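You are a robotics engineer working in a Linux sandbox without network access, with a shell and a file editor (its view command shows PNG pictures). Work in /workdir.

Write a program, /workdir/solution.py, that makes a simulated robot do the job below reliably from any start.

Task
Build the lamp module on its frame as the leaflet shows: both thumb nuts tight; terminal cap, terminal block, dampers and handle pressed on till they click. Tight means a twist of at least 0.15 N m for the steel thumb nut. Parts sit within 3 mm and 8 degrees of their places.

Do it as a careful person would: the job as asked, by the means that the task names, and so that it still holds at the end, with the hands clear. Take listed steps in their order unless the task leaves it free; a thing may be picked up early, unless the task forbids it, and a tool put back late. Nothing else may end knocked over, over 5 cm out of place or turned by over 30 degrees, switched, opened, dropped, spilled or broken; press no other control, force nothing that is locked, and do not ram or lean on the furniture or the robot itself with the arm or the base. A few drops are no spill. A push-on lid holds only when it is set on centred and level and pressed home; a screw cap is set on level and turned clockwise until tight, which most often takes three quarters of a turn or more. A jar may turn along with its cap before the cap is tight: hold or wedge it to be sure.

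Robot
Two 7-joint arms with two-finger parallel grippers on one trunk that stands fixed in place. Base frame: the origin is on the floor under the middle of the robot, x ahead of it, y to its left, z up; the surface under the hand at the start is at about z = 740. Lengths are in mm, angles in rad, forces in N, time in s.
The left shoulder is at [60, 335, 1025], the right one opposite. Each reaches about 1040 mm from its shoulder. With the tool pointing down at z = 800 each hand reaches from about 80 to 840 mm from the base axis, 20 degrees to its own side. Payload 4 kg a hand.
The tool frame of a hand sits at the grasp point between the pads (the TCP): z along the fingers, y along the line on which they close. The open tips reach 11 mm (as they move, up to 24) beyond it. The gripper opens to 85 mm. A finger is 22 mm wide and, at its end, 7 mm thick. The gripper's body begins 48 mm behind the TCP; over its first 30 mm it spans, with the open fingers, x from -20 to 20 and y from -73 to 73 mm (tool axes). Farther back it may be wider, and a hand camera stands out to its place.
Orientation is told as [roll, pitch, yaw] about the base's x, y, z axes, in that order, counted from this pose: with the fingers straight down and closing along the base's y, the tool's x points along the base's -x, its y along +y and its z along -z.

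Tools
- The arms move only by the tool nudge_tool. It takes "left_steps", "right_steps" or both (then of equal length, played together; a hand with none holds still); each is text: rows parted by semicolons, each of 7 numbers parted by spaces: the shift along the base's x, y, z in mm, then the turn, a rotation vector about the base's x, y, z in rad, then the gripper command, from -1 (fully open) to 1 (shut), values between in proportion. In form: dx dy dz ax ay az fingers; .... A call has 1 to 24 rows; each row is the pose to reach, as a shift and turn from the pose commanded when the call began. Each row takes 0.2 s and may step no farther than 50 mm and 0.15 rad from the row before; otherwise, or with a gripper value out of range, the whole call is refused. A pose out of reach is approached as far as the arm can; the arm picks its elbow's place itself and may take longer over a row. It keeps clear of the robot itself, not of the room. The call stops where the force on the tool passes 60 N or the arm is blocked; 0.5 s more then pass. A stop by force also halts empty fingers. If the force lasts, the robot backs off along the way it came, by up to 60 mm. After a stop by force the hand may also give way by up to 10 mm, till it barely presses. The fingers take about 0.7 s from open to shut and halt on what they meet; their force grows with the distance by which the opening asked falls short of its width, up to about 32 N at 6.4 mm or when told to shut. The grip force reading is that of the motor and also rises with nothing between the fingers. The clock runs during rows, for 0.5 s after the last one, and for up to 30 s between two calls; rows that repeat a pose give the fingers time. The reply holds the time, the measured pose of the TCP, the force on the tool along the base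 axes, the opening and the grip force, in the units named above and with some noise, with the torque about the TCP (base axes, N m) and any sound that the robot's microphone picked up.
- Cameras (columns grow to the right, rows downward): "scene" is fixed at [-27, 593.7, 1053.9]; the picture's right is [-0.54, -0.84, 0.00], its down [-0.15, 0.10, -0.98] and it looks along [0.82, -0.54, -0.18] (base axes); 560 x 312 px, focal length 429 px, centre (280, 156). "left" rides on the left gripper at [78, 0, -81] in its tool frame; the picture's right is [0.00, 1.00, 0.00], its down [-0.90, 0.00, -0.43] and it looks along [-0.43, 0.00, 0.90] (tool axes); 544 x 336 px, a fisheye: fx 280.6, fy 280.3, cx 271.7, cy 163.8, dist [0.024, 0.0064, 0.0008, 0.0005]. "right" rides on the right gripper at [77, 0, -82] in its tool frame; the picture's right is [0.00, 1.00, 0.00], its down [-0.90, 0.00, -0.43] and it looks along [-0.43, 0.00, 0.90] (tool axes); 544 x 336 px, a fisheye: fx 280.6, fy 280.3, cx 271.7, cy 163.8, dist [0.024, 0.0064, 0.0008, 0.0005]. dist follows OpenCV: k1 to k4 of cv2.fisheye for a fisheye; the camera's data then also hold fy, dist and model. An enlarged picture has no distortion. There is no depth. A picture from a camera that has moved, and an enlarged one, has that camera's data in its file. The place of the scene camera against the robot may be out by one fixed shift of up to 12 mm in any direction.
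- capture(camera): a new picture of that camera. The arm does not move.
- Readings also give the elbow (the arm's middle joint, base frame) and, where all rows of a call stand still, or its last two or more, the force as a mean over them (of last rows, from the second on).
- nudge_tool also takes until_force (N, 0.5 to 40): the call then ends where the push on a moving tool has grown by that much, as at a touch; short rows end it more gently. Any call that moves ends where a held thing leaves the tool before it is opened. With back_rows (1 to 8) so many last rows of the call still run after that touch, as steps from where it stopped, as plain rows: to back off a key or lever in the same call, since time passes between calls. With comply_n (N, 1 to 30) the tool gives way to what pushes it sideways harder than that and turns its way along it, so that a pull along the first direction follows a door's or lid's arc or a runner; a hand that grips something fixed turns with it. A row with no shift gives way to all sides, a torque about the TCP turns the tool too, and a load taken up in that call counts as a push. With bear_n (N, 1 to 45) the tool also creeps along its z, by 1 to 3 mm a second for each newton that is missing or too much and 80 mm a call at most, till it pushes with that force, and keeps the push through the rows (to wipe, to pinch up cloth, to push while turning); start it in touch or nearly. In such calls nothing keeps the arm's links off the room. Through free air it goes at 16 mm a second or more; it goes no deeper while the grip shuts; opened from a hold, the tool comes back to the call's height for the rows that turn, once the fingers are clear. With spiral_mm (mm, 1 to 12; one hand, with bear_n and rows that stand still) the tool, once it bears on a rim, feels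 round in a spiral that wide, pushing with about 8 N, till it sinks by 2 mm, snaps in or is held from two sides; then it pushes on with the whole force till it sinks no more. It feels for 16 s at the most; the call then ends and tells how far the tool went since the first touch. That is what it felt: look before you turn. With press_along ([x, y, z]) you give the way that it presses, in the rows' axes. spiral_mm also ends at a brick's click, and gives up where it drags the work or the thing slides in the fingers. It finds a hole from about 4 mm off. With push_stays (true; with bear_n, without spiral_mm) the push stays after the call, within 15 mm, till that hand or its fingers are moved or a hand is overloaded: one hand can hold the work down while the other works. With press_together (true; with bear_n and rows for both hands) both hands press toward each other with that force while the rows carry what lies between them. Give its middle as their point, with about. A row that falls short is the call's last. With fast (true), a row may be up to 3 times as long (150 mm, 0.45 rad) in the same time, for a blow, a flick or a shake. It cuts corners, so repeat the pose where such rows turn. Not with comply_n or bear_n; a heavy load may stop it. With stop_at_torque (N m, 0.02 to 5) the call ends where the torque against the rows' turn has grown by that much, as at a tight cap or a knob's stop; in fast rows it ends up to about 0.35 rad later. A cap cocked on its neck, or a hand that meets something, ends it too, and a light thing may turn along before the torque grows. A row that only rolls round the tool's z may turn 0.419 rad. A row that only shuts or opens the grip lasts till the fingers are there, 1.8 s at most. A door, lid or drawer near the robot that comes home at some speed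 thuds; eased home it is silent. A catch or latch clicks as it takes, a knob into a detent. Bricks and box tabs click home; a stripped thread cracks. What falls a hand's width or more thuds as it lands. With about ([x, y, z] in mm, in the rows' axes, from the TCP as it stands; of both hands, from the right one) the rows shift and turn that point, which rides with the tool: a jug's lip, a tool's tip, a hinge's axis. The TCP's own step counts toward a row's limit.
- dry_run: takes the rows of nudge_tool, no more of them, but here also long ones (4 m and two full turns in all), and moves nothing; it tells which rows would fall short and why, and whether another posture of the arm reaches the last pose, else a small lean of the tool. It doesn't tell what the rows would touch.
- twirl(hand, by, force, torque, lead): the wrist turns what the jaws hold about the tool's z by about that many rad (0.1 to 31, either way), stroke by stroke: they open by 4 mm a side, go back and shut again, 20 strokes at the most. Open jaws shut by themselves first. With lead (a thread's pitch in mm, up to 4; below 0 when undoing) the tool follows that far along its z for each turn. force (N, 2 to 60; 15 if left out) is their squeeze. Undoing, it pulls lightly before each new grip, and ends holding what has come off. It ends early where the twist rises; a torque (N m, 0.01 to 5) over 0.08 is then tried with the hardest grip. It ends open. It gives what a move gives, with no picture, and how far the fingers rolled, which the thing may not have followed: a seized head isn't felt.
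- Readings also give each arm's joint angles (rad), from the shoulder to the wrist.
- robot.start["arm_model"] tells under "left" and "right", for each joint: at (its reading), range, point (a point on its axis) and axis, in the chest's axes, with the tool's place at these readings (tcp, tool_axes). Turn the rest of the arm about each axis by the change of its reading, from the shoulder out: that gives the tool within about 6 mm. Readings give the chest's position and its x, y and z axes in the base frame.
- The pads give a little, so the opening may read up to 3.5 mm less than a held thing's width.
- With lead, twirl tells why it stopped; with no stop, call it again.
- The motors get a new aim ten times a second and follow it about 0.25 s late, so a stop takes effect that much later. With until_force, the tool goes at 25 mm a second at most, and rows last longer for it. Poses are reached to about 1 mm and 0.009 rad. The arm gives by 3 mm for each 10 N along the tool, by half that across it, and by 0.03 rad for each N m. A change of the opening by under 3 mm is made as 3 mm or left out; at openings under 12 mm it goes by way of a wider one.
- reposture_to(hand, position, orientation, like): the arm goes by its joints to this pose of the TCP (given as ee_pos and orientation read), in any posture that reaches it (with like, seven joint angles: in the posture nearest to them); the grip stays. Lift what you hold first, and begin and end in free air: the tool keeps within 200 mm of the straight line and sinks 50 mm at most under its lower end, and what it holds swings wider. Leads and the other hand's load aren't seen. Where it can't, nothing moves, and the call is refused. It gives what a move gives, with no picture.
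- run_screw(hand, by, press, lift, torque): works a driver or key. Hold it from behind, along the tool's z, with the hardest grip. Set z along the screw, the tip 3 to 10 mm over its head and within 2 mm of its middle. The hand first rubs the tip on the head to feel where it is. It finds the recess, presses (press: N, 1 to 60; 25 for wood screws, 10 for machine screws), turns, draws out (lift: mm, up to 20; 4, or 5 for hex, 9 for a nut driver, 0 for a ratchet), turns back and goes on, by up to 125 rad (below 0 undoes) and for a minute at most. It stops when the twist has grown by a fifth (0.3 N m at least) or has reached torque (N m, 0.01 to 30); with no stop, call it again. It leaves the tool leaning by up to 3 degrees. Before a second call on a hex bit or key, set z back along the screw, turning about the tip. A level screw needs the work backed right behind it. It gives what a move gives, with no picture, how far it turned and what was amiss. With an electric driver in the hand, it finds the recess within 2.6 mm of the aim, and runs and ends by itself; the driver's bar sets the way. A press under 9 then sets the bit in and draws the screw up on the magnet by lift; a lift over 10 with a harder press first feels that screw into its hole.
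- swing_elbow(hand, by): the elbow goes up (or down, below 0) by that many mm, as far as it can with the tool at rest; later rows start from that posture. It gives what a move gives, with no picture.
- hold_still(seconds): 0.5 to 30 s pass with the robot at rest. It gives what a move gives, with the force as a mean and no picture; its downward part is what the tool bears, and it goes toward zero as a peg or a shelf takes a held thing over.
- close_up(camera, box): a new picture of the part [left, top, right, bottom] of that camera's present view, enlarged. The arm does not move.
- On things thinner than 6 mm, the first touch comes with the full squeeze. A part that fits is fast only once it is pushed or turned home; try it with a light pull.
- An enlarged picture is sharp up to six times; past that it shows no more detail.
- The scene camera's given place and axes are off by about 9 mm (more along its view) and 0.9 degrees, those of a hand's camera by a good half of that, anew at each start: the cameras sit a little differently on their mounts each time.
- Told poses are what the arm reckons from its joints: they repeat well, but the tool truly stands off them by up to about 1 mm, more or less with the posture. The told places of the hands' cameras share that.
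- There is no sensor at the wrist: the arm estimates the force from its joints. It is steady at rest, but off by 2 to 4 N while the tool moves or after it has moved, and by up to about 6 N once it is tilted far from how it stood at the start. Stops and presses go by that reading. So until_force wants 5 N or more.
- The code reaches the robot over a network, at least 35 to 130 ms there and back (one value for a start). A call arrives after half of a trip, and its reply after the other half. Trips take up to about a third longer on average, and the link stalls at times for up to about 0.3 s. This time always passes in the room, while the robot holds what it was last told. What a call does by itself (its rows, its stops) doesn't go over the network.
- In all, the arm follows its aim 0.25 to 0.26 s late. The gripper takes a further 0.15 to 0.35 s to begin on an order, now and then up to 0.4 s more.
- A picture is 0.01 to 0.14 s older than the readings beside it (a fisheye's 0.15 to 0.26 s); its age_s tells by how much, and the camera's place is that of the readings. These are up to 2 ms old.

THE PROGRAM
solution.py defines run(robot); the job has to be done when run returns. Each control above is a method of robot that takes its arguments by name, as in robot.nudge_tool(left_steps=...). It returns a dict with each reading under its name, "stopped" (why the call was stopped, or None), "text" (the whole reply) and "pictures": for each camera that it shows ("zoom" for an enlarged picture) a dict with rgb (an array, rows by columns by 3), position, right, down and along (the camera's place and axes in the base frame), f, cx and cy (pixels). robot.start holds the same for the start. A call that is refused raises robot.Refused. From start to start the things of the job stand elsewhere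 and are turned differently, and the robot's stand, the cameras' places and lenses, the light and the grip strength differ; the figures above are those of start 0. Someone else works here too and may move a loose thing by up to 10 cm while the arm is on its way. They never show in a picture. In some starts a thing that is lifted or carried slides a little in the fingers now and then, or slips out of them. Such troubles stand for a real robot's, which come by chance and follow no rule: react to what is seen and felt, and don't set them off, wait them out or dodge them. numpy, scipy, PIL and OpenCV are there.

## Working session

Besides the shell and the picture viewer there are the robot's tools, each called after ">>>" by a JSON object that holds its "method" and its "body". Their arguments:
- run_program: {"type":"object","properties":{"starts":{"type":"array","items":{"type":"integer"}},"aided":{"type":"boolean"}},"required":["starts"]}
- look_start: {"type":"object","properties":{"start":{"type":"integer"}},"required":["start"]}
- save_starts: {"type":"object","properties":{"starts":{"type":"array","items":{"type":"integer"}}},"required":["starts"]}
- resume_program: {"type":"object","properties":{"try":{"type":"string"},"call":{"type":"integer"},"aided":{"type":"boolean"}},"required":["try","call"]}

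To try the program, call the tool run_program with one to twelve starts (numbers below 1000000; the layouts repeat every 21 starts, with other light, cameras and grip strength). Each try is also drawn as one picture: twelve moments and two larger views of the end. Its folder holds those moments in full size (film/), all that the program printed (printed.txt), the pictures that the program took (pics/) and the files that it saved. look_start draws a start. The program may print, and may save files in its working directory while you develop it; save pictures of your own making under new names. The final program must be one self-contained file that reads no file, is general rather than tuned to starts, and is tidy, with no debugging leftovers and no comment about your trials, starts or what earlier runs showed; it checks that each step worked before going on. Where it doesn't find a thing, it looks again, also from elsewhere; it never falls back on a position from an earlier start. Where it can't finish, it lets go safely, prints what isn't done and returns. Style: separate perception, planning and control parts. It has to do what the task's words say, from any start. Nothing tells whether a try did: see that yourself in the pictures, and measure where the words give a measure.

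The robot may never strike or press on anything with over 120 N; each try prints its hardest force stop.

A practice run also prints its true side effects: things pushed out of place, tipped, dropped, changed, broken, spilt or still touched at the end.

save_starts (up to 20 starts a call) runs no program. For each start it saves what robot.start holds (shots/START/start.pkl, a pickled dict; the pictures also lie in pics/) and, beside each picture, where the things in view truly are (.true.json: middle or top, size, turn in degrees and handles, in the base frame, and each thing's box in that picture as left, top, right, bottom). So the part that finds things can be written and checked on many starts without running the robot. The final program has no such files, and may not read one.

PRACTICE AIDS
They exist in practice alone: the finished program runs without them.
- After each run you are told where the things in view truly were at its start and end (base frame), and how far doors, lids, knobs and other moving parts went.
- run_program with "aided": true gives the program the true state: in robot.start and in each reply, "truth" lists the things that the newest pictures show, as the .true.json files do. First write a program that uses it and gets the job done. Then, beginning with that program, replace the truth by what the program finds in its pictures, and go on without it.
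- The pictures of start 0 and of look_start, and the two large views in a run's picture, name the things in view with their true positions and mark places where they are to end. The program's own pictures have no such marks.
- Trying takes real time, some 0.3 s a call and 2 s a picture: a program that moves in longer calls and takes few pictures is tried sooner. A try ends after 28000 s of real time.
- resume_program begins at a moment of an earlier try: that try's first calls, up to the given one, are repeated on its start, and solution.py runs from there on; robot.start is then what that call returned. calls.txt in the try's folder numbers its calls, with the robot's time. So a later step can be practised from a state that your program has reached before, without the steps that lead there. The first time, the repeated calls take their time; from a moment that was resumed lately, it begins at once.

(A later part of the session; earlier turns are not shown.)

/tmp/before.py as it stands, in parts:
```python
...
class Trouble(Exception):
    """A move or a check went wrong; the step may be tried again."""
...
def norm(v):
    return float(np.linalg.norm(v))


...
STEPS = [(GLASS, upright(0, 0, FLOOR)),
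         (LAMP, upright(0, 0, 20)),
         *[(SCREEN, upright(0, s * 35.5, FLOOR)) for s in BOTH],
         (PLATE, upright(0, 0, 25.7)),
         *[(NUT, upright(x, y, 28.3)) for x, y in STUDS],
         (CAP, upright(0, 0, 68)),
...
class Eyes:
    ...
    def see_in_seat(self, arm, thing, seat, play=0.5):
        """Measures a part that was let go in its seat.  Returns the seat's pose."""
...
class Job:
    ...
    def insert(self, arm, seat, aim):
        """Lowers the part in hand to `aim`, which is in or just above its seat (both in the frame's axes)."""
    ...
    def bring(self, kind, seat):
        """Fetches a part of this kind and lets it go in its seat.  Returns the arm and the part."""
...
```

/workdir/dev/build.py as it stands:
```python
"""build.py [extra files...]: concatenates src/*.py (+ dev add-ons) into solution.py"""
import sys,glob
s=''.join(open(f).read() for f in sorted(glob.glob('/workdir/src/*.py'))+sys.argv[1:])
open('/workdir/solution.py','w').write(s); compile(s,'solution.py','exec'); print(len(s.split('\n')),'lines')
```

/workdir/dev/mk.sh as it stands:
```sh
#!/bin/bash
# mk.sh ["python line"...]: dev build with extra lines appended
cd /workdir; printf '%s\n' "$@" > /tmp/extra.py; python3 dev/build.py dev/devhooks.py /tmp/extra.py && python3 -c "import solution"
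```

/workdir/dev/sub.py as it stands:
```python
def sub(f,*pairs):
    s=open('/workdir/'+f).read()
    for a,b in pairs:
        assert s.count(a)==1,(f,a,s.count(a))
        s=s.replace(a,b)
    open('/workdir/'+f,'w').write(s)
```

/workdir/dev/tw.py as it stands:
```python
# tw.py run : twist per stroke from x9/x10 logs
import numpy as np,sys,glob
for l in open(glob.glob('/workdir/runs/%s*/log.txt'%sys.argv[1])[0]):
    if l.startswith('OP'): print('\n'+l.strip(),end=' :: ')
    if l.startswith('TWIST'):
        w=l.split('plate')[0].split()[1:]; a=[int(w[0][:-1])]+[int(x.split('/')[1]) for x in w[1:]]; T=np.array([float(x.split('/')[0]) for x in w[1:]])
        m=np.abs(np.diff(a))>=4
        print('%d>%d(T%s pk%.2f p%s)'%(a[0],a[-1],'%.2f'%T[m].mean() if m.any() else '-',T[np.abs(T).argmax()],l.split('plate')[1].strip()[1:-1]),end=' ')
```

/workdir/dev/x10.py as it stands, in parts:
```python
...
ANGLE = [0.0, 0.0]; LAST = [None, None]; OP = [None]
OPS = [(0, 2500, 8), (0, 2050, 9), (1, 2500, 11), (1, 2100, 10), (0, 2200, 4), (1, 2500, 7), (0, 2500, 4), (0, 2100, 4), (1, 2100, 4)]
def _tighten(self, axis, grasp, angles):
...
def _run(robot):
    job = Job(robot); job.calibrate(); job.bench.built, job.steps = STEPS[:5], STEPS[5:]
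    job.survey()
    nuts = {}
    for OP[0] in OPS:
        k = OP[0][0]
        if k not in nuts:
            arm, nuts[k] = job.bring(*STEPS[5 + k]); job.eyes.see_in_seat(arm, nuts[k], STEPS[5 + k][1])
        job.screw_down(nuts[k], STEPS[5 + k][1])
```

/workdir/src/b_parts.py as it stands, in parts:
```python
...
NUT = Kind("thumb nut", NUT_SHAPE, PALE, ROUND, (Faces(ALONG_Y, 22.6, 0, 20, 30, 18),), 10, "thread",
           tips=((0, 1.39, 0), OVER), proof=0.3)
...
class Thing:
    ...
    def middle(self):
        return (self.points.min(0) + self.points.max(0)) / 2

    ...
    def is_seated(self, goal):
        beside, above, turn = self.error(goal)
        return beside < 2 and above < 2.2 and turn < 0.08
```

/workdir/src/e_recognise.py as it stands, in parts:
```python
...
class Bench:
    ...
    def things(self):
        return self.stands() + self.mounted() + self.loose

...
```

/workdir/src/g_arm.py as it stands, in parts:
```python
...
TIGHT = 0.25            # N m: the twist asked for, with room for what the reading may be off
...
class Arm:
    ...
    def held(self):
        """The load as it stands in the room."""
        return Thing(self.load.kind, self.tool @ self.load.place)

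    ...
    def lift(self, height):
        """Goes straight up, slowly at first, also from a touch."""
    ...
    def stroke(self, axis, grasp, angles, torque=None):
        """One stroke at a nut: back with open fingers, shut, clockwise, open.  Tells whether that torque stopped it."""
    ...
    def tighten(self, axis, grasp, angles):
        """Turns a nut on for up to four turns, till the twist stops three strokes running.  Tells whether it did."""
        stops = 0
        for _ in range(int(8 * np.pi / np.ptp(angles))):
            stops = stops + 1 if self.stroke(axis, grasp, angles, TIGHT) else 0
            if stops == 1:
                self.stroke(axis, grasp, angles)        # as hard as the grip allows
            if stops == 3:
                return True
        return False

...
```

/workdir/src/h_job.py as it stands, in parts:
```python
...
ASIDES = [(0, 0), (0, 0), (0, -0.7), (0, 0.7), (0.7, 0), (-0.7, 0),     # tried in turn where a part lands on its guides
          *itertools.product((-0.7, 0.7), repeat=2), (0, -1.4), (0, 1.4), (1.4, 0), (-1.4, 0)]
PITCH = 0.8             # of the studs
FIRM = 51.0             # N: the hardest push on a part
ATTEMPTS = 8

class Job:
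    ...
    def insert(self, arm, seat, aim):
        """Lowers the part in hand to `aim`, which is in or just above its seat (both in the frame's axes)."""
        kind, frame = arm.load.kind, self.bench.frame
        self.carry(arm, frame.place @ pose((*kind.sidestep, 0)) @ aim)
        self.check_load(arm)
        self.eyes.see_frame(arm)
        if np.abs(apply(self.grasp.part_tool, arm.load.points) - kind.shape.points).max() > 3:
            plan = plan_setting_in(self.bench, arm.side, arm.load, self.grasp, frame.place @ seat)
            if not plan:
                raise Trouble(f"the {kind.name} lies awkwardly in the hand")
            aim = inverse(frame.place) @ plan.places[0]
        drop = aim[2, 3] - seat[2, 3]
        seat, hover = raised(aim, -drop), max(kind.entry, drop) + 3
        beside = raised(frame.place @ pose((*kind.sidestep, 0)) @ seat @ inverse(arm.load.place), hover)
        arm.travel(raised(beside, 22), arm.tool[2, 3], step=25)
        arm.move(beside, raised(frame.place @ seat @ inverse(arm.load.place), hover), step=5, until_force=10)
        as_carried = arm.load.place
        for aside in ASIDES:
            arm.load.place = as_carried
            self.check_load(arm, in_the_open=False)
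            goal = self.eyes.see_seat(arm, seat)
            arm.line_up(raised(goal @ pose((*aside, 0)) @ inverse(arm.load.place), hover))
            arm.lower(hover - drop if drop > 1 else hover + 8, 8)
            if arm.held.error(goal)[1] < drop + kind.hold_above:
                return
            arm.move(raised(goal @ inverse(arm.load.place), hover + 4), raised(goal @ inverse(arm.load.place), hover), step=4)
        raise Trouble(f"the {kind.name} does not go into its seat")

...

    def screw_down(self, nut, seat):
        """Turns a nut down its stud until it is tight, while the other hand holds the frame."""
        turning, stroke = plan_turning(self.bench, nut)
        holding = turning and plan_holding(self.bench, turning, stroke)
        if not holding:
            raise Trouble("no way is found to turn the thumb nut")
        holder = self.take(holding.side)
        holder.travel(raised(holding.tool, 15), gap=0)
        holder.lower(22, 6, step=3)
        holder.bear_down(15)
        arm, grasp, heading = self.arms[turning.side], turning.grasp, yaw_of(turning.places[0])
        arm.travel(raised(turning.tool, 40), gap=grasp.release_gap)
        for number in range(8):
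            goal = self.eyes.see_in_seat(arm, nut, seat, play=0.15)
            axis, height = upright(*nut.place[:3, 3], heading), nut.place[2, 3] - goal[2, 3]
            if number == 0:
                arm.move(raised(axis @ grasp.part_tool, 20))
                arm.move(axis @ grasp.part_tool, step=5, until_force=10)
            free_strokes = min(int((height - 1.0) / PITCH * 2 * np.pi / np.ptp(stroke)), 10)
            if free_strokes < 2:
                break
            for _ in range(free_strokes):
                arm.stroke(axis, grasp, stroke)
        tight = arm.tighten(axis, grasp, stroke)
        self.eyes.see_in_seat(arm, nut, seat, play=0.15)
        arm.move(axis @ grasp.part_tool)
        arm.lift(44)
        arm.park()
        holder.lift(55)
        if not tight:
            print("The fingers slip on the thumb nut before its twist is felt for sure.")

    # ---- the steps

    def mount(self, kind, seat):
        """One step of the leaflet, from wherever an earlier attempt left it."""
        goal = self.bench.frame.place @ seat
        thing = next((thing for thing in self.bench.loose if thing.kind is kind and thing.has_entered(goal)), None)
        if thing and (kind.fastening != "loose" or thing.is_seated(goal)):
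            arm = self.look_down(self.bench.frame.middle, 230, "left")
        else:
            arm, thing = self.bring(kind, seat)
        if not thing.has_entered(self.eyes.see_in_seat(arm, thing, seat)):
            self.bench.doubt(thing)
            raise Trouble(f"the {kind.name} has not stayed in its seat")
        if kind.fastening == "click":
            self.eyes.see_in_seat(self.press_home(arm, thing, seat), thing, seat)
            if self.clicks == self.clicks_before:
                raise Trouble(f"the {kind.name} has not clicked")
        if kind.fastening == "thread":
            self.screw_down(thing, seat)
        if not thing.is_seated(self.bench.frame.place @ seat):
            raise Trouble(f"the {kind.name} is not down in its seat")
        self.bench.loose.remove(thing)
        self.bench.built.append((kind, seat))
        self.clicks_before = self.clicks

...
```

```bash
cd /workdir && python3 - <<'E'
import sys; sys.path.insert(0,'dev')
from sub import sub
sub('dev/x10.py',("""            arm, nuts[k] = job.bring(*STEPS[5 + k]); job.eyes.see_in_seat(arm, nuts[k], STEPS[5 + k][1])
""","""            if k: job.bench.loose.remove(nuts[0]); job.bench.built = STEPS[:6]
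            arm, nuts[k] = job.bring(*STEPS[5 + k]); job.eyes.see_in_seat(arm, nuts[k], STEPS[5 + k][1])
            if k: job.bench.loose.append(nuts[0]); job.bench.built = STEPS[:5]
"""),("OPS = [(0, 2500, 8), (0, 2050, 9), (1, 2500, 11), (1, 2100, 10), (0, 2200, 4), (1, 2500, 7), (0, 2500, 4), (0, 2100, 4), (1, 2100, 4)]",
"OPS = [(0, 2000, 2), (1, 2500, 11), (1, 2100, 8), (0, 2180, 4), (1, 2500, 7), (0, 2500, 6), (0, 2100, 4), (1, 2100, 4)]"))
E
python3 dev/build.py dev/devhooks.py dev/x10.py && python3 -c "import solution" && sed -n 1,140p src/e_recognise.py | grep -n "class Bench" ; grep -n "class Bench" -A75 src/*.py | cut -d- -f2- | cut -c1-170 | head -120
```

```text
2364 lines
src/e_recognise.py:148:class Bench:
149-    """What is known of the bench: the frame, what is built on it, and what stands round it."""
150-
151-    def __init__(self):
152-        self.frame = self.holder = self.backdrop = None
153-        self.loose = []
154-        self.leads = []         # parts whose pose is in doubt, the latest first
155-        self.built = []         # kinds with their poses in the frame's axes
156-
157-    def stands(self):
158-        return [thing for thing in (self.frame, self.holder) if thing]
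159-
160-    def mounted(self):
161-        return [Thing(kind, self.frame.place @ seat) for kind, seat in self.built]
162-
163-    def things(self):
164-        return self.stands() + self.mounted() + self.loose
165-
166-    def solids(self, spot, without=None, reach=230):
167-        """All that stands within reach of a spot, as shapes with their poses."""
168-        near = [thing.solid for thing in self.things() if thing is not without and norm(thing.middle[:2] - spot[:2]) < reach]
169-        return near + ([(self.backdrop, np.eye(4))] if self.backdrop else [])
170-
171-    def place_frame(self, place):
172-        """Records a new pose of the frame, and so of what lies on it."""
173-        self.frame = self.frame or Thing(FRAME, place)
174-        for thing in self.loose:
175-            if overlaps(thing, self.frame):
176-                thing.place = place @ inverse(self.frame.place) @ thing.place
177-        self.frame.place = place
178-
179-    def doubt(self, thing):
180-        """Takes a part off the record and keeps its pose as a lead."""
181-        self.loose = [other for other in self.loose if other is not thing]
182-        self.leads = [thing] + [other for other in self.leads if other is not thing]
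183-
184-    def missing(self, kinds):
185-        missing = list(kinds)
186-        for thing in self.loose:
187-            missing.remove(thing.kind)
188-        return missing
189-
190-    def recognise(self, views, kinds, wary):
191-        """Brings the record up to date.  When wary, parts that show where none was recorded count only as leads."""
192-        frames = sightings(views, FRAME)
193-        if self.frame:
194-            frames = [(score + 0.1 * np.cos(yaw_of(thing.place) - yaw_of(self.frame.place)), thing) for score, thing in frames]
195-        stands = {thing.kind: thing for thing in choose(frames + sightings(views, HOLDER), [FRAME, HOLDER])}
196-        if FRAME in stands:
197-            self.place_frame(stands[FRAME].place)
198-        self.holder = stands.get(HOLDER, self.holder)
199-        checks = [examine(views, thing.kind, thing.place, 1.5, self.solids(thing.middle, thing, 130)) for thing in self.loose]
200-        for thing, (score, _) in zip(self.loose, checks):
201-            if score < LEAST_SCORE:
202-                self.doubt(thing)
203-        seen = choose(slot_sightings(views, self.holder, kinds), self.missing(kinds), self.loose) if self.holder else []
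204-        missing = self.missing(kinds)
205-        for thing in seen:
206-            missing.remove(thing.kind)
207-        seen += choose([found for kind in set(missing) for found in sightings(views, kind)], missing, self.stands() + self.loose)
208-        if wary:
209-            self.leads = seen + self.leads
210-        else:
211-            self.loose += seen
212-        self.backdrop = find_backdrop(views, self.things() + seen)
```

>>> {"method": "resume_program", "body": {"try": "028_start90", "call": 209, "aided": true}}

```text
start 90: the program ran to its end; ended at 1791 s after 938 calls; force stops 0; side effects: none; picture: runs/032_start90/film.png
truly, at the start (base frame, mm): lamp frame middle [707.0, 63.0, 759.0], turned -63.0 degrees; front glass middle [550.0, 134.0, 745.0], turned -107.0 degrees; vent screen middle [753.0, -89.0, 762.0], turned 0.0 degrees; vent screen middle [753.0, -124.0, 762.0], turned 0.0 degrees; reflector lamp middle [683.0, 212.0, 768.0], turned -81.0 degrees; clamp plate middle [708.0, 368.0, 747.0], turned -57.0 degrees; air duct middle [753.0, -162.0, 764.0], turned 0.0 degrees; hour counter card middle [753.0, -199.0, 762.0], turned 0.0 degrees; steel thumb nut middle [696.0, 275.0, 755.0], turned -76.0 degrees; blue damper middle [647.0, -127.0, 748.0], turned -70.0 degrees; steel thumb nut middle [542.0, 246.0, 755.0], turned -115.0 degrees; blue damper middle [671.0, -73.0, 748.0], turned -68.0 degrees; terminal cap middle [792.0, 198.0, 748.0], turned -80.0 degrees; terminal block middle [573.0, -33.0, 752.0], turned -98.0 degrees; lamp handle middle [560.0, -201.0, 759.0], turned -105.0 degrees; slotted parts holder middle [753.0, -144.0, 748.0], turned -90.0 degrees
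truly, at the end (base frame, mm): lamp frame middle [678.0, 59.0, 759.0], turned -78.0 degrees; vent screen middle [712.0, 70.0, 760.0], turned -78.0 degrees; vent screen middle [642.0, 55.0, 760.0], turned -78.0 degrees; reflector lamp middle [677.0, 63.0, 788.0], turned -78.0 degrees; clamp plate middle [677.0, 62.0, 774.0], turned -78.0 degrees; air duct middle [753.0, -162.0, 764.0], turned 0.0 degrees; hour counter card middle [753.0, -199.0, 762.0], turned 0.0 degrees; steel thumb nut middle [669.0, 100.0, 784.0], turned 4.0 degrees; blue damper middle [647.0, -127.0, 748.0], turned -70.0 degrees; steel thumb nut middle [685.0, 25.0, 784.0], turned -39.0 degrees; blue damper middle [671.0, -73.0, 748.0], turned -68.0 degrees; terminal cap middle [792.0, 198.0, 748.0], turned -80.0 degrees; terminal block middle [573.0, -33.0, 752.0], turned -98.0 degrees; lamp handle middle [560.0, -201.0, 759.0], turned -105.0 degrees; slotted parts holder middle [753.0, -144.0, 748.0], turned -90.0 degrees; lamp module leaflet middle [1016.0, -28.0, 873.0], turned -73.0 degrees
```

```bash
cd /workdir; python3 dev/build.py; python3 dev/tw.py 032; echo; grep -A12 "^OP 1" runs/032_start90/log.txt | grep -E "OP|TWIST" | head -14 | cut -c1-260
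```

```text
2184 lines

OP 0 left 0.0 -> 2000 :: 2003>2009(T0.09 pk0.09 p0) 
OP 1 right 0.0 -> 2500 :: 2002>2082(T0.01 pk-0.11 p0) 2076>2156(T0.01 pk0.07 p0) 2156>2228(T0.09 pk0.36 p0) 2228>2241(T0.33 pk0.39 p0) 2241>2245(T- pk0.43 p0) 2245>2249(T- pk0.38 p0) 2248>2253(T- pk0.33 p0) 2253>2257(T- pk0.42 p0) 2257>2261(T- pk0.42 p0) 2261>2265(T- pk0.38 p0) 2265>2267(T- pk0.41 p0) 
OP 1 right 2267.0 -> 2100 :: 2267>2262(T- pk-0.39 p0) 2262>2256(T- pk0.34 p0) 2256>2249(T- pk-0.33 p0) 2249>2214(T-0.15 pk-0.31 p0) 2213>2132(T-0.10 pk-0.18 p0) 2133>2100(T-0.04 pk-0.07 p0) 
OP 0 left 2009.0 -> 2180 :: 2009>2089(T-0.04 pk-0.11 p0) 2089>2157(T-0.03 pk-0.13 p0) 2157>2185(T-0.03 pk-0.10 p0) 
OP 1 right 2100.0 -> 2500 :: 2098>2167(T0.14 pk0.25 p0) 2167>2207(T0.28 pk0.48 p0) 2207>2209(T- pk0.41 p0) 2209>2211(T- pk0.41 p0) 2210>2213(T- pk0.41 p0) 2213>2215(T- pk0.42 p0) 2215>2217(T- pk0.47 p0) 
OP 0 left 2185.0 -> 2500 :: 2185>2239(T0.26 pk0.42 p0) 2239>2241(T- pk0.42 p0) 2241>2243(T- pk0.35 p0) 2243>2244(T- pk0.34 p0) 2244>2246(T- pk0.35 p0) 2246>2247(T- pk0.39 p0) 
OP 0 left 2247.0 -> 2100 :: 2247>2168(T-0.29 pk-0.45 p0) 2168>2099(T-0.13 pk-0.23 p0) 
OP 1 right 2217.0 -> 2100 :: 2215>2165(T-0.17 pk-0.29 p0) 2165>2096(T0.02 pk0.10 p0) 
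OP 1 right 0.0 -> 2500
TWIST 2002: 0.01/2007 0.07/2013 0.05/2019 -0.08/2025 -0.04/2030 -0.01/2036 -0.11/2042 0.00/2047 0.01/2053 0.05/2059 0.00/2064 0.06/2070 0.04/2076 0.09/2082 plate [0]
TWIST 2076: 0.00/2081 -0.02/2087 0.01/2093 -0.04/2098 -0.06/2104 -0.04/2110 0.03/2116 0.00/2121 0.04/2127 0.06/2133 0.03/2138 0.04/2144 0.03/2150 0.07/2156 plate [0]
TWIST 2156: 0.00/2161 -0.01/2167 0.08/2173 0.07/2179 0.10/2184 0.01/2190 0.05/2196 0.03/2201 0.07/2207 0.14/2213 0.21/2218 0.29/2224 0.26/2227 0.36/2228 plate [0]
TWIST 2228: 0.02/2228 -0.06/2228 0.01/2228 0.30/2229 0.28/2234 0.38/2238 0.37/2239 0.39/2240 0.20/2240 0.13/2240 0.03/2240 -0.03/2240 0.04/2240 0.31/2241 plate [0]
TWIST 2241: 0.26/2242 0.20/2242 0.13/2242 -0.05/2242 -0.06/2242 0.35/2242 0.43/2243 0.42/2244 0.21/2245 0.16/2245 0.13/2245 0.03/2245 -0.11/2245 0.10/2245 plate [0]
TWIST 2245: 0.32/2246 0.17/2246 0.11/2246 0.10/2246 -0.01/2246 -0.05/2246 0.38/2246 0.31/2247 0.34/2248 0.30/2248 0.19/2249 0.09/2249 0.00/2249 -0.21/2249 plate [0]
TWIST 2248: 0.30/2249 0.19/2250 0.30/2250 0.13/2250 0.14/2250 0.10/2250 0.11/2250 0.33/2251 0.21/2252 0.21/2252 0.20/2252 0.22/2253 0.11/2253 0.01/2253 plate [0]
TWIST 2253: 0.36/2253 0.17/2254 0.14/2255 0.23/2255 0.18/2255 0.08/2255 -0.04/2255 0.18/2255 0.42/2256 0.33/2256 0.36/2257 0.25/2257 0.17/2257 0.01/2257 plate [0]
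TWIST 2257: 0.26/2257 0.34/2258 0.35/2258 0.30/2259 0.08/2259 -0.03/2259 -0.16/2259 -0.27/2259 0.18/2259 0.42/2260 0.30/2260 0.13/2261 0.21/2261 -0.02/2261 plate [0]
TWIST 2261: -0.03/2261 0.38/2261 0.24/2262 0.15/2262 0.20/2263 0.13/2263 0.14/2262 0.01/2262 -0.05/2262 0.31/2263 0.34/2264 0.29/2264 0.25/2265 0.12/2265 plate [0]
TWIST 2265: -0.20/2265 0.11/2265 0.41/2265 0.32/2266 0.31/2266 0.24/2266 0.29/2266 0.01/2266 -0.15/2266 0.11/2266 0.38/2266 0.25/2267 0.23/2267 0.03/2267 plate [0]
OP 1 right 2267.0 -> 2100
TWIST 2267: 0.05/2267 0.06/2267 0.23/2267 0.06/2267 -0.35/2266 -0.39/2265 -0.32/2265 -0.14/2264 -0.17/2264 0.06/2264 0.22/2264 0.19/2264 -0.19/2263 -0.35/2262 plate [0]
```

```bash
cd /workdir; python3 - <<'E'
import glob,re
for d in sorted(glob.glob('runs/02[478]_*/log.txt')):
    L=open(d).read().split('\n'); out=[]
    for l in L:
        if l.startswith('MOUNT') and 'nut' in l: out.append('|')
        m=re.match(r'\s+IN_SEAT #\d+ .*nut \((\S+) (\S+) (\S+)',l)
        if m: out.append(m.group(3))
    print(d.split('/')[1][4:],' '.join(out))
E
grep -n "NUT\b\|NUT =" src/*.py; grep -n "STEPS" -A10 src/b_parts.py; grep -n "def plan_turning" -A48 src/f_plan.py; grep -n "def see_in_seat" -A22 src/e_xmeasure.py
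```

```text
start71 | 5.02 5.31 3.54 1.81 1.07 -0.14 | 4.96 4.90 4.33 3.14 2.32 1.40 0.78 0.61
start72 | 5.65 5.45 3.63 1.90 0.99 | -0.39 0.24 0.03 | 4.35 5.10 3.96 1.99 1.30 1.14
start73 | 5.75 5.15 3.74 1.90 1.00 0.05 | 4.92 5.06 3.62 1.90 1.05 1.06
start74 
start75 | 5.73 5.26 3.55 1.74 0.92 0.10 | 4.92 4.95 3.66 1.88 1.16 0.99
start76 | 5.74 5.42 3.50 1.93 1.00 0.01 | 4.86 4.89 4.32 3.31 2.27 1.27 0.96 0.62
start77 | 4.87 4.96 3.53 1.78 1.20 0.36 | 4.90 4.73 3.71 1.70 1.19 0.95
start78 | 5.23 5.00 3.46 1.84 1.13 -0.01 | 5.13 4.69 4.17 3.40 2.09 1.01 0.68
start79 | 5.47 5.35 3.57 1.98 1.01 -0.10 | 5.00 5.02 3.63 2.14 1.14 0.72
start80 | 5.13 5.03 3.39 1.57 1.11 0.25 | 4.83 4.97 3.76 2.04 1.21 0.99
start81 | 5.01 5.13 3.54 1.62 1.24 -0.08 | | | | 4.92 5.34 3.72 1.97 1.36 0.87 0.65
start82 | 5.13 5.23 3.56 1.75 0.96 -0.08 | 5.56 4.70 3.65 1.72 1.28 0.82
start74 | 5.32 5.00 3.52 1.85 1.09 0.27 | 5.33 4.66 3.38 2.02 0.88 0.85
start83 | 5.18 5.13 3.47 1.89 1.14 -0.26 | 4.98 4.78 4.35 3.33 2.39 1.51 0.87 0.72
start84 | 5.30 5.23 3.74 1.86 1.40 0.87 0.19 | 4.84 5.30 3.56 1.86 1.52 1.24 0.71
start85 | 5.52 5.14 3.75 2.07 0.85 -0.03 | 5.24 5.02 3.84 2.00 1.05 0.90
start86 | 5.79 5.44 3.68 1.69 1.43 1.17 0.03 | | 4.71 4.88 4.19 3.30 2.29 1.33 1.00 0.58
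start87 | 4.99 4.99 3.32 1.92 0.82 0.22 | 5.03 4.91 3.58 2.22 1.08 0.82
start88 | 5.50 5.26 3.71 1.83 1.10 -0.14 | 5.10 4.97 4.57 3.21 2.25 1.22 1.16 0.75
start89 | 5.39 5.31 3.88 1.73 1.14 0.05 | 5.11 4.95 3.65 1.95 0.97 0.85
start90 | 4.79 5.04 3.32 1.74 0.93 -0.16 | 4.60 5.10 3.86 2.11 1.36 0.94 0.65
start91 | 5.05 5.43 3.56 1.79 1.07 -0.01 | 5.00 5.10 3.55 2.09 0.85 0.49
start92 | 4.93 5.17 3.58 1.97 0.93 -0.12 | 4.80 4.77 4.32 3.25 2.19 1.24 0.94 0.67
start93 | 5.75 5.48 3.39 1.79 1.10 0.05 | 4.60 4.93 3.65 1.78 1.14 0.68
start94 | 5.17 5.09 3.90 1.92 1.04 0.15 | 5.00 5.04 3.82 1.87 1.06 0.36
start96 | 5.41 5.22 3.53 1.97 0.85 -0.10 | 4.80 4.93 3.58 1.86 1.29 0.95
src/b_parts.py:81:NUT = Kind("thumb nut", NUT_SHAPE, PALE, ROUND, (Faces(ALONG_Y, 22.6, 0, 20, 30, 18),), 10, "thread",
src/b_parts.py:102:         *[(NUT, upright(x, y, 28.3)) for x, y in STUDS],
src/f_plan.py:147:        offsets = [0.0] if kind is NUT else grid((faces.half_length + 6, 2 if faces.half_length < 12 else 4))[:, 0]
src/f_plan.py:151:        costs += 2 * (lean != 0) + (lean / 0.2) ** 2 if kind is NUT else (lean / 0.55) ** 2 + 0.6 * (0.66 - lean) ** 2
src/f_plan.py:435:        plans = [(plan_grasp(grasps_of(NUT), [Site(places, relief, sweep=(*stroke, 0))], [side]), stroke) for stroke in strokes]
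98:STEPS = [(GLASS, upright(0, 0, FLOOR)),
99-         (LAMP, upright(0, 0, 20)),
100-         *[(SCREEN, upright(0, s * 35.5, FLOOR)) for s in BOTH],
101-         (PLATE, upright(0, 0, 25.7)),
102-         *[(NUT, upright(x, y, 28.3)) for x, y in STUDS],
103-         (CAP, upright(0, 0, 68)),
104-         (DUCT, upright(56, 0, FLOOR, np.pi / 2)),
105-         (BLOCK, upright(76, 20, FLOOR)),
106-         (CARD, upright(76, -20, FLOOR, np.pi / 2)),
107-         *[(DAMPER, upright(-54, s * 31, FLOOR)) for s in BOTH],
108-         (HANDLE, upright(-70, 0, FLOOR))]
428:def plan_turning(bench, nut):
429-    """The nearer hand's grasp on a nut (or None) and the longest stroke that it can make there."""
430-    frame = bench.frame.place
431-    side = "left" if nut.middle[1] > frame[1, 3] else "right"
432-    places = np.array([upright(*nut.place[:3, 3], yaw_of(frame) + turn) for turn in (0, np.pi)])
433-    relief = relief_round(bench, nut.middle, nut)
434-    for strokes in (STROKES[:1], STROKES[1:]):
435-        plans = [(plan_grasp(grasps_of(NUT), [Site(places, relief, sweep=(*stroke, 0))], [side]), stroke) for stroke in strokes]
436-        if any(plan for plan, _ in plans):
437-            return min(plans, key=lambda pair: pair[0].cost if pair[0] else np.inf)
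438-    return None, None
439-
440-
441-def plan_holding(bench, turning, stroke):
442-    """Where the other hand holds down the frame's far end, clear of the hand that turns."""
443-    frame, cloud = bench.frame.place, hand_cloud(turning.grasp.release_gap)
444-    swept = np.vstack([apply(turning.places[0] @ upright(0, 0, 0, angle) @ turning.grasp.part_tool, cloud)
445-                       for angle in np.linspace(*stroke, 7)])
446-    spots = [spot for spot in HOLDING_SPOTS if spot[0] * (inverse(frame) @ turning.places[0])[0, 3] < 0]
447-    site = Site(np.array([frame @ pose(spot) @ way for spot in spots for way in ALL_ROUND]),
448-                relief_round(bench, apply(frame, spots[0])), other_hand=cKDTree(swept))
449-    touches = [touch((0, 0, 3), lean, (lean / 0.6) ** 2) for lean in grid((0.8, 0.1))[:, 0]]
450-    return plan_grasp(touches, [site], [side for side in SIDES if side != turning.side])
86:    def see_in_seat(self, arm, thing, seat, play=0.5):
87-        """Measures a part that was let go in its seat.  Returns the seat's pose."""
88-        height = thing.place[2, 3] - (self.bench.frame.place @ seat)[2, 3]
89-        self.see_frame(arm)
90-        goal = self.bench.frame.place @ seat
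91-        thing.place = raised(goal, height)
92-        rises = np.outer(np.arange(-1, thing.kind.entry + 1) - height, [0, 0, 1, 0, 0, 0])
93-        self.see_thing(arm, thing, [play, play, 3, play / 25, play / 25, 0.02], rises, margin=6)
94-        return goal
```

```bash
cd /workdir && grep -n "^STROKES\|^HOLDING_SPOTS" src/*.py; grep -n "solids(" src/*.py; grep -n "class Thing" -A45 src/b_parts.py; sed -n 50,96p src/b_parts.py; sed -n 1,94p src/e_xmeasure.py
```

```text
src/f_plan.py:280:STROKES = ((0.7, -0.7), (0.7, -0.1), (0.1, -0.7))     # from where to where a nut may be turned with one grip
src/f_plan.py:282:HOLDING_SPOTS = [(-68, 0, FLOOR), (-75, 0, FLOOR), (76, -7.15, 16), (76, -32.85, 16)]
src/b_models.py:98:def finger_solids(gap, s, corner=4.7):
src/b_models.py:119:    left, right = finger_solids(gap, -1), finger_solids(gap, 1)
src/e_recognise.py:166:    def solids(self, spot, without=None, reach=230):
src/e_recognise.py:199:        checks = [examine(views, thing.kind, thing.place, 1.5, self.solids(thing.middle, thing, 130)) for thing in self.loose]
src/e_xmeasure.py:14:        return self.bench.solids(thing.middle, thing, 130) + ([arm.held.solid] if arm.load and arm.load.kind is not FRAME else [])
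src/e_xmeasure.py:65:        others = self.bench.solids(guess[:3, 3], reach=130)
src/f_plan.py:69:              for solid, spacing in zip(finger_solids(gap, s, corner=0), (2.5, 2.5, 4, 6))]
src/f_plan.py:286:    return Relief(spot, bench.solids(spot, without))
115:class Thing:
116-    kind: Kind
117-    place: np.ndarray
118-
119-    @property
120-    def points(self):
121-        return apply(self.place, self.kind.shape.points)
122-
123-    @property
124-    def middle(self):
125-        return (self.points.min(0) + self.points.max(0)) / 2
126-
127-    @property
128-    def solid(self):
129-        return self.kind.shape, self.place
130-
131-    @property
132-    def ways(self):
133-        """Its poses that are alike; of a round part that lies on its side, only those with a level y axis."""
134-        return self.place @ self.kind.turns[::ROUND // 2 if self.kind.is_round and abs(self.place[2, 2]) < 0.9 else 1]
135-
136-    def error(self, goal):
137-        """How far it stands beside and above a pose, and by what angle it is turned from it."""
138-        offset = inverse(goal) @ self.place
139-        turn = tilt_of(offset) if self.kind.is_round else min(norm(turn_of(offset @ way)) for way in self.kind.turns)
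140-        return norm(offset[:2, 3]), offset[2, 3], turn
141-
142-    def has_entered(self, goal):
143-        """Whether it stands in the guides or on the pin of that seat."""
144-        beside, above, turn = self.error(goal)
145-        return beside < 2 and above < self.kind.entry - 2.5 and turn < 0.14
146-
147-    def is_seated(self, goal):
148-        beside, above, turn = self.error(goal)
149-        return beside < 2 and above < 2.2 and turn < 0.08

    @property
    def turns(self):
        return np.array([upright(0, 0, 0, k * 2 * np.pi / self.ways) for k in range(self.ways)])

    @property
    def centre(self):
        return np.array([0, 0, self.height / 2])

    def lying(self, tip):
        """Its pose when it is tipped so and lies on the plane z = 0, with its centre over the origin."""
        turned = pose(turn=tip)
        return pose(-np.append(apply(turned, self.centre)[:2], self.lowest(turned))) @ turned

    def lowest(self, place):
        return apply(place, np.vstack(self.shape.bodies[:self.bearing]))[:, 2].min()


ROUND = 24
ALONG_X, ALONG_Y = 0.0, np.pi / 2
PALE = ("grey", "cream", "lilac")
STANDING, ABOUT_X, ABOUT_Y, OVER = (0, 0, 0), (np.pi / 2, 0, 0), (0, np.pi / 2, 0), (0, np.pi, 0)

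FRAME = Kind("frame", FRAME_SHAPE, ("black",), 1,
             tuple(Faces(s * ALONG_Y, 58.2, 4, 17, 25.5, 18, (-25, 0)) for s in BOTH))
HOLDER = Kind("parts holder", HOLDER_SHAPE, PALE, 2)
GLASS = Kind("front glass", GLASS_SHAPE, PALE, 4, (Faces(ALONG_Y, 32, 15, 1, 9),), 4, tips=(ABOUT_Y,))
LAMP = Kind("lamp", LAMP_SHAPE, PALE, 4, tuple(Faces(k * np.pi / 12, 18, 0, 32, 47, 33.5) for k in range(6)), 6)
SCREEN = Kind("vent screen", SCREEN_SHAPE, ("yellow",), 2,
              (Faces(ALONG_X, 40, 2, 1, 27), Faces(ALONG_Y, 6, 19, 1, 27)), 11, tips=(ABOUT_X, ABOUT_Y), bearing=1)
PLATE = Kind("clamp plate", PLATE_SHAPE, PALE, 2, (Faces(ALONG_Y, 58, 17, 0, 14),), 12.5)
NUT = Kind("thumb nut", NUT_SHAPE, PALE, ROUND, (Faces(ALONG_Y, 22.6, 0, 20, 30, 18),), 10, "thread",
           tips=((0, 1.39, 0), OVER), proof=0.3)
CAP = Kind("terminal cap", CAP_SHAPE, ("orange", "yellow"), ROUND, (Faces(ALONG_Y, 16, 0, 1, 15),), 8.5, "click",
           tips=(ABOUT_Y, OVER))
DUCT = Kind("air duct", DUCT_SHAPE, ("grey",), 2,
            (Faces(ALONG_X, 44, 5, 1, 31), Faces(ALONG_Y, 11, 21, 1, 31)), 10, sidestep=(3, 0),
            tips=(ABOUT_X, ABOUT_Y, OVER), bearing=1)
BLOCK = Kind("terminal block", BLOCK_SHAPE, ("cream", "yellow"), 2,
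             (Faces(ALONG_X, 15, 11, 1, 23), Faces(ALONG_Y, 24, 7, 1, 23)), 7, "click", tips=(ABOUT_X, ABOUT_Y, OVER))
CARD = Kind("hour counter card", CARD_SHAPE, ("green", "bench", "black", "yellow"), 2,
            (Faces(ALONG_X, 22, 2, 1, 27), Faces(ALONG_Y, 5.5, 10, 1, 27)), 10, tips=(ABOUT_X, ABOUT_Y, OVER), bearing=1)
DAMPER = Kind("damper", DAMPER_SHAPE, ("blue",), ROUND, (Faces(ALONG_Y, 15, 0, 1, 15),), 10, "click",
              sidestep=(-3, 0), tips=(ABOUT_Y, OVER))
HANDLE = Kind("handle", HANDLE_SHAPE, ("red",), 2,
              (Faces(ALONG_X, 12, 21, 29, 38), Faces(ALONG_Y, 46, 4, 30, 37)), 10, "click", tips=(ABOUT_X, ABOUT_Y, OVER))



# ======================================================================================================
# Perception: measuring from close by with the camera of an arm
# ======================================================================================================

class Eyes:
    """Takes enlarged pictures and corrects the poses in the bench's record by them."""

    def __init__(self, bench):
        self.bench = bench

    def _in_the_way(self, arm, thing):
        return self.bench.solids(thing.middle, thing, 130) + ([arm.held.solid] if arm.load and arm.load.kind is not FRAME else [])

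    def see_frame(self, arm):
        """Measures where the frame stands, and the first time with each arm, how high the bench top seems."""
        frame = self.bench.frame
        view = arm.look_at(frame.points, 5)
        guess = upright(*frame.place[:2, 3], TABLE, yaw_of(frame.place))
        for search in (plane_search(4.5, 0.04, 1.0, 0.01), plane_search(18, 0.2, 1.5, 0.02)):
            place, support = locate([view], FRAME_SHAPE, guess, [8, 8, 0.3 if arm.levelled else 2, 0.003, 0.003, 0.1],
                                    self._in_the_way(arm, frame), search, tries=3)
            if support > 0.48:
                break
        else:
            raise Trouble("the frame is not where it was")
        if not arm.levelled:
            arm.level(TABLE - place[2, 3])
            place[2, 3] = TABLE
        self.bench.place_frame(place)

    def see_thing(self, arm, thing, spread, search=None, margin=8):
        """Measures the pose of a part that is expected within `spread` of its recorded one."""
        view = arm.look_at(thing.points, margin)
        spread = np.array(spread) * [1, 1, 1, 1, 1, 1e-3 if thing.kind.is_round and tilt_of(thing.place) < 0.2 else 1]
        place, support = locate([view], thing.kind.shape, thing.place, spread, self._in_the_way(arm, thing), search, tries=3)
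        if support < thing.kind.proof:
            self.bench.doubt(thing)
            raise Trouble(f"the {thing.kind.name} is not where it was")
        thing.place = place

    def see_before_grip(self, arm, thing):
        if thing.kind is FRAME:
            return self.see_frame(arm)
        turn = 0 if thing.kind.is_round and tilt_of(thing.place) < 0.2 else 0.05
        return self.see_thing(arm, thing, [3, 3, 0.3, 0.003, 0.003, 0.06], plane_search(3, turn))

    def see_gripped(self, arm, thing, part_tool):
        """Measures a thing that the closing fingers have centred and squared between them."""
        if thing.kind is FRAME:
            return self.see_frame(arm)
        pads = pose((0, 0, tip_depth(arm.gap) - 5))
        off = inverse(arm.tool @ pads) @ thing.place @ part_tool @ pads
        thing.place = arm.tool @ pads @ pose(off[:3, 3] * (1, 0, 1), turn_of(off) * (0, 1, 0)) @ inverse(part_tool @ pads)
        return self.see_thing(arm, thing, [1.5, 1.5, 0.2, 0.02, 0.02, 0.05], margin=4)

    def see_load(self, arm, in_the_open):
        """Checks how the part lies between the fingers, in which it may have slid.  Among other things it may be hidden."""
        load = arm.load
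        view = arm.look_at(arm.held.points, 8)
        guess = view.tool @ load.place
        pads = upright(*apply(view.tool, (0, 0, tip_depth(arm.gap) - 5)), yaw_of(view.tool @ DOWN))
        slides = grid((0, 1), (0, 1), (6, 1), (0, 1), (0.3, 0.04), (0, 1)) - (0, 0, 4, 0, 0, 0)
        others = self.bench.solids(guess[:3, 3], reach=130)
        stayed = locate([view], load.kind.shape, guess, [0.5, 0.4, 0.15, 0.01, 0.015, 0.01], others, about=pads)
        slid = locate([view], load.kind.shape, guess, [0.3, 0.4, 5, 0.01, 0.2, 0.01], others, slides, pads, tries=3)
        place, support = slid if slid[1] > stayed[1] + 0.06 else stayed
        if support > load.kind.proof:
            load.place = inverse(view.tool) @ place
        elif in_the_open:
            raise Trouble(f"the {load.kind.name} is not seen in the hand")

    def see_seat(self, arm, seat):
        """Where the seat of the part in the hand is now.  The cap's goes by the lamp, which has some play on the frame."""
        self.see_frame(arm)
        goal = self.bench.frame.place @ seat
        if arm.load.kind is not CAP:
            return goal
        mounted = self.bench.mounted()
        lamp = next(thing for thing in mounted if thing.kind is LAMP)
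        view = arm.look_at(apply(lamp.place, circle(0, 0, 40, 14)), 8)
        others = [thing.solid for thing in [*mounted, arm.held] if thing is not lamp]
        return locate([view], LAMP_SHAPE, lamp.place, [1, 1, 0.3, 0.005, 0.005, 1e-4], others)[0] @ inverse(lamp.place) @ goal

    def see_in_seat(self, arm, thing, seat, play=0.5):
        """Measures a part that was let go in its seat.  Returns the seat's pose."""
        height = thing.place[2, 3] - (self.bench.frame.place @ seat)[2, 3]
        self.see_frame(arm)
        goal = self.bench.frame.place @ seat
        thing.place = raised(goal, height)
        rises = np.outer(np.arange(-1, thing.kind.entry + 1) - height, [0, 0, 1, 0, 0, 0])
        self.see_thing(arm, thing, [play, play, 3, play / 25, play / 25, 0.02], rises, margin=6)
        return goal
```

```bash
cd /workdir && python3 - <<'E'
import sys; sys.path.insert(0,'dev')
from sub import sub
sub('src/g_arm.py',('''        """Turns a nut on for up to four turns, till the twist stops three strokes running.  Tells whether it did."""
        stops = 0
        for _ in range(int(8 * np.pi / np.ptp(angles))):
            stops = stops + 1 if self.stroke(axis, grasp, angles, TIGHT) else 0
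            if stops == 1:
                self.stroke(axis, grasp, angles)        # as hard as the grip allows
            if stops == 3:
''','''        """Turns a nut that is nearly down, till the twist stops three strokes running.  Tells whether it did.

        Noise in the torque can stop a stroke too, so the first turn is made regardless, as hard as the grip allows.
        """
        stops, one_turn = 0, int(np.ceil(2 * np.pi / np.ptp(angles)))
        for _ in range(one_turn):
            self.stroke(axis, grasp, angles)
        for _ in range(3 * one_turn):
            stops = stops + 1 if self.stroke(axis, grasp, angles, TIGHT) else 0
            if stops == 3:
'''))
sub('src/h_job.py',('''PITCH = 0.8             # of the studs
''','''PITCH = 0.8             # of the studs
SLACK = 0.6             # a nut that is seen so far above its seat is about to touch the plate
'''),
('''    def screw_down(self, nut, seat):
        """Turns a nut down its stud until it is tight, while the other hand holds the frame."""
''','''    def screw_down(self, nut, seat, tight):
        """Turns a nut down to the plate, and tight if that is asked for, while the other hand holds the frame."""
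'''),
('min(int((height - 1.0) / PITCH * 2 * np.pi / np.ptp(stroke)), 10)','min(round((height - SLACK) / PITCH * 2 * np.pi / np.ptp(stroke)), 10)'),
('''        tight = arm.tighten(axis, grasp, stroke)
        self.eyes.see_in_seat(arm, nut, seat, play=0.15)
''','''        if tight:
            if not arm.tighten(axis, grasp, stroke):
                print("The fingers slip on the thumb nut before its twist is felt for sure.")
            self.eyes.see_in_seat(arm, nut, seat, play=0.15)
'''),
('''        holder.lift(55)
        if not tight:
            print("The fingers slip on the thumb nut before its twist is felt for sure.")
''','''        holder.lift(55)
        if not nut.is_seated(self.bench.frame.place @ seat):
            raise Trouble("the thumb nut does not go down its stud")

    def fasten_nut(self, nut, seat):
        """One tight nut alone would tilt the plate, so the first is tightened only after the second."""
        earlier = [place for kind, place in self.bench.built if kind is NUT]
        self.screw_down(nut, seat, tight=bool(earlier))
        for place in earlier:
            self.screw_down(Thing(NUT, self.bench.frame.place @ place), place, tight=True)
'''),
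('''            self.screw_down(thing, seat)
''','''            self.fasten_nut(thing, seat)
'''),
('''        for aside in ASIDES:
''','''        for number, aside in enumerate(ASIDES):
'''),
('''            if arm.held.error(goal)[1] < drop + kind.hold_above:
''','''            if arm.held.error(goal)[1] < max(drop + kind.hold_above, kind.entry - 6 if number else 0):
'''))
sub('src/e_recognise.py',('''        near = [thing.solid for thing in self.things() if thing is not without and norm(thing.middle[:2] - spot[:2]) < reach]
''','''        near = [thing.solid for thing in self.things()
                if norm(thing.middle[:2] - spot[:2]) < reach and not (without and thing.is_same(without))]
'''))
sub('src/b_parts.py',('''    def error(self, goal):
''','''    def is_same(self, other):
        return self.kind is other.kind and norm(self.place[:3, 3] - other.place[:3, 3]) < 8

    def error(self, goal):
'''))
E
sed -n 1,50p src/b_parts.py; dev/mk.sh
```

```text
# ======================================================================================================
# The parts and the leaflet's steps
# ======================================================================================================

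@dataclasses.dataclass(frozen=True)
class Faces:
    """Two opposite faces by which a part may be gripped.  A round part has lines for faces."""
    heading: float              # the way in which the fingers close, in the part's axes
    width: float
    half_length: float
    low: float
    high: float
    floor: float = -np.inf      # the fingers stay above this height on the part
    middle: tuple = (0, 0)

    @property
    def place(self):
        """Axes in which the fingers close along y."""
        return upright(*self.middle, 0, self.heading - ALONG_Y)


@dataclasses.dataclass(frozen=True, eq=False)
class Kind:
    name: str
    shape: Shape
    colours: tuple
    ways: int                   # so many turns about its upright axis fit the seat alike
    faces: tuple = ()
    entry: float = 0.0          # so high above its seat it first meets guides, pins or studs
    fastening: str = "loose"    # or "click", or "thread"
    sidestep: tuple = (0, 0)    # it comes down this far beside its seat, to pass its neighbours
    tips: tuple = ()            # the turns by which it may have tipped over
    bearing: int = None         # so many of its solids bear it then; the others are thin trim
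    proof: float = 0.41         # the share of its edges that a close picture has to bear out; a knurled rim shows fewer

    @property
    def is_round(self):
        return self.ways == ROUND

    @property
    def hold_above(self):
        """It isn't let go higher above its seat than this."""
        return min(self.entry / 2.5, 2.2) if self.fastening == "loose" else self.entry - 2.5

    @property
    def height(self):
        return self.shape.points[:, 2].max()

2336 lines
```

```bash
cd /workdir && dev/mk.sh "RESUME=(5,7)"
```

```text
2336 lines
```

>>> {"method": "resume_program", "body": {"try": "028_start90", "call": 209, "aided": true}}

```text
start 90: the program ran to its end; ended at 1069 s after 279 calls; force stops 0; side effects: none; picture: runs/033_start90/film.png
truly, at the start (base frame, mm): lamp frame middle [707.0, 63.0, 759.0], turned -63.0 degrees; front glass middle [550.0, 134.0, 745.0], turned -107.0 degrees; vent screen middle [753.0, -89.0, 762.0], turned 0.0 degrees; vent screen middle [753.0, -124.0, 762.0], turned 0.0 degrees; reflector lamp middle [683.0, 212.0, 768.0], turned -81.0 degrees; clamp plate middle [708.0, 368.0, 747.0], turned -57.0 degrees; air duct middle [753.0, -162.0, 764.0], turned 0.0 degrees; hour counter card middle [753.0, -199.0, 762.0], turned 0.0 degrees; steel thumb nut middle [696.0, 275.0, 755.0], turned -76.0 degrees; blue damper middle [647.0, -127.0, 748.0], turned -70.0 degrees; steel thumb nut middle [542.0, 246.0, 755.0], turned -115.0 degrees; blue damper middle [671.0, -73.0, 748.0], turned -68.0 degrees; terminal cap middle [792.0, 198.0, 748.0], turned -80.0 degrees; terminal block middle [573.0, -33.0, 752.0], turned -98.0 degrees; lamp handle middle [560.0, -201.0, 759.0],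 turned -105.0 degrees; slotted parts holder middle [753.0, -144.0, 748.0], turned -90.0 degrees
truly, at the end (base frame, mm): lamp frame middle [676.0, 59.0, 759.0], turned -80.0 degrees; vent screen middle [710.0, 69.0, 760.0], turned -80.0 degrees; vent screen middle [640.0, 57.0, 760.0], turned -80.0 degrees; reflector lamp middle [675.0, 62.0, 788.0], turned -80.0 degrees; clamp plate middle [675.0, 63.0, 774.0], turned -81.0 degrees; air duct middle [753.0, -162.0, 764.0], turned 0.0 degrees; hour counter card middle [753.0, -199.0, 762.0], turned 0.0 degrees; steel thumb nut middle [668.0, 100.0, 784.0], turned -151.0 degrees; blue damper middle [647.0, -127.0, 748.0], turned -70.0 degrees; steel thumb nut middle [682.0, 25.0, 784.0], turned -159.0 degrees; blue damper middle [671.0, -73.0, 748.0], turned -68.0 degrees; terminal cap middle [792.0, 198.0, 748.0], turned -80.0 degrees; terminal block middle [573.0, -33.0, 752.0], turned -98.0 degrees; lamp handle middle [560.0, -201.0, 759.0], turned -105.0 degrees; slotted parts holder middle [753.0, -144.0, 748.0], turned -90.0 degrees
The lamp module is built.
```

```bash
cd /workdir; python3 dev/build.py; python3 dev/nuts.py 033_; cat runs/033*/printed.txt; grep -E "IN_SEAT|SCREW|TROUBLE" runs/033*/log.txt | cut -c1-120
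```

```text
2201 lines
033_start90 total 2137.0 z 784.0 81 80 80 74 81 80 80 74 81 80 80 75 80
033_start90 total 2218.0 z 784.0 89 80 81 66 49 10 1 1 1S -1 0S 1S -1
033_start90 total 106.0 z 784.0 68 36 1 0S 0S 1S
The lamp module is built.
  IN_SEAT #80 thumb nut (0.23 0.00 5.42 | 0.000 -0.000 -0.000)
  SCREW_DOWN #80 t=435 thumb nut(666.45 96.60 773.63 | -0.001 0.003 -1.416) (-38.00 0.00 28.30 | 0.000 0.000 0.000)
  IN_SEAT #90 thumb nut (0.09 0.09 5.43 | -0.001 -0.001 -0.000)
  IN_SEAT #105 thumb nut (0.16 0.18 3.55 | -0.001 0.003 0.000)
  IN_SEAT #118 thumb nut (0.14 0.12 1.91 | -0.001 0.003 -0.000)
  IN_SEAT #128 thumb nut (0.19 0.09 0.61 | 0.000 0.003 0.000)
  IN_SEAT #162 thumb nut (-0.07 0.06 4.69 | -0.003 0.000 0.000)
  SCREW_DOWN #162 t=698 thumb nut(680.66 23.89 773.09 | -0.001 0.006 -1.392) (38.00 0.00 28.30 | 0.000 0.000 0.000)
  IN_SEAT #173 thumb nut (-0.03 -0.17 5.35 | 0.003 -0.002 0.000)
  IN_SEAT #188 thumb nut (-0.25 -0.06 3.89 | 0.000 -0.003 0.000)
  IN_SEAT #201 thumb nut (-0.16 -0.14 1.91 | 0.003 -0.004 0.000)
  IN_SEAT #211 thumb nut (-0.24 -0.11 0.77 | 0.001 -0.003 0.000)
  IN_SEAT #231 thumb nut (-0.09 -0.02 0.54 | 0.004 0.001 -0.000)
  SCREW_DOWN #235 t=969 thumb nut(666.69 98.64 768.16 | 0.001 -0.002 -1.403) (-38.00 0.00 28.30 | 0.000 0.000 0.000)
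  IN_SEAT #247 thumb nut (0.04 0.03 0.47 | -0.001 -0.000 -0.000)
  IN_SEAT #269 thumb nut (0.07 -0.08 0.34 | -0.003 -0.005 0.000)
```

```bash
cd /workdir; dev/mk.sh "RESUME=(0,7)"
```

```text
2336 lines
```

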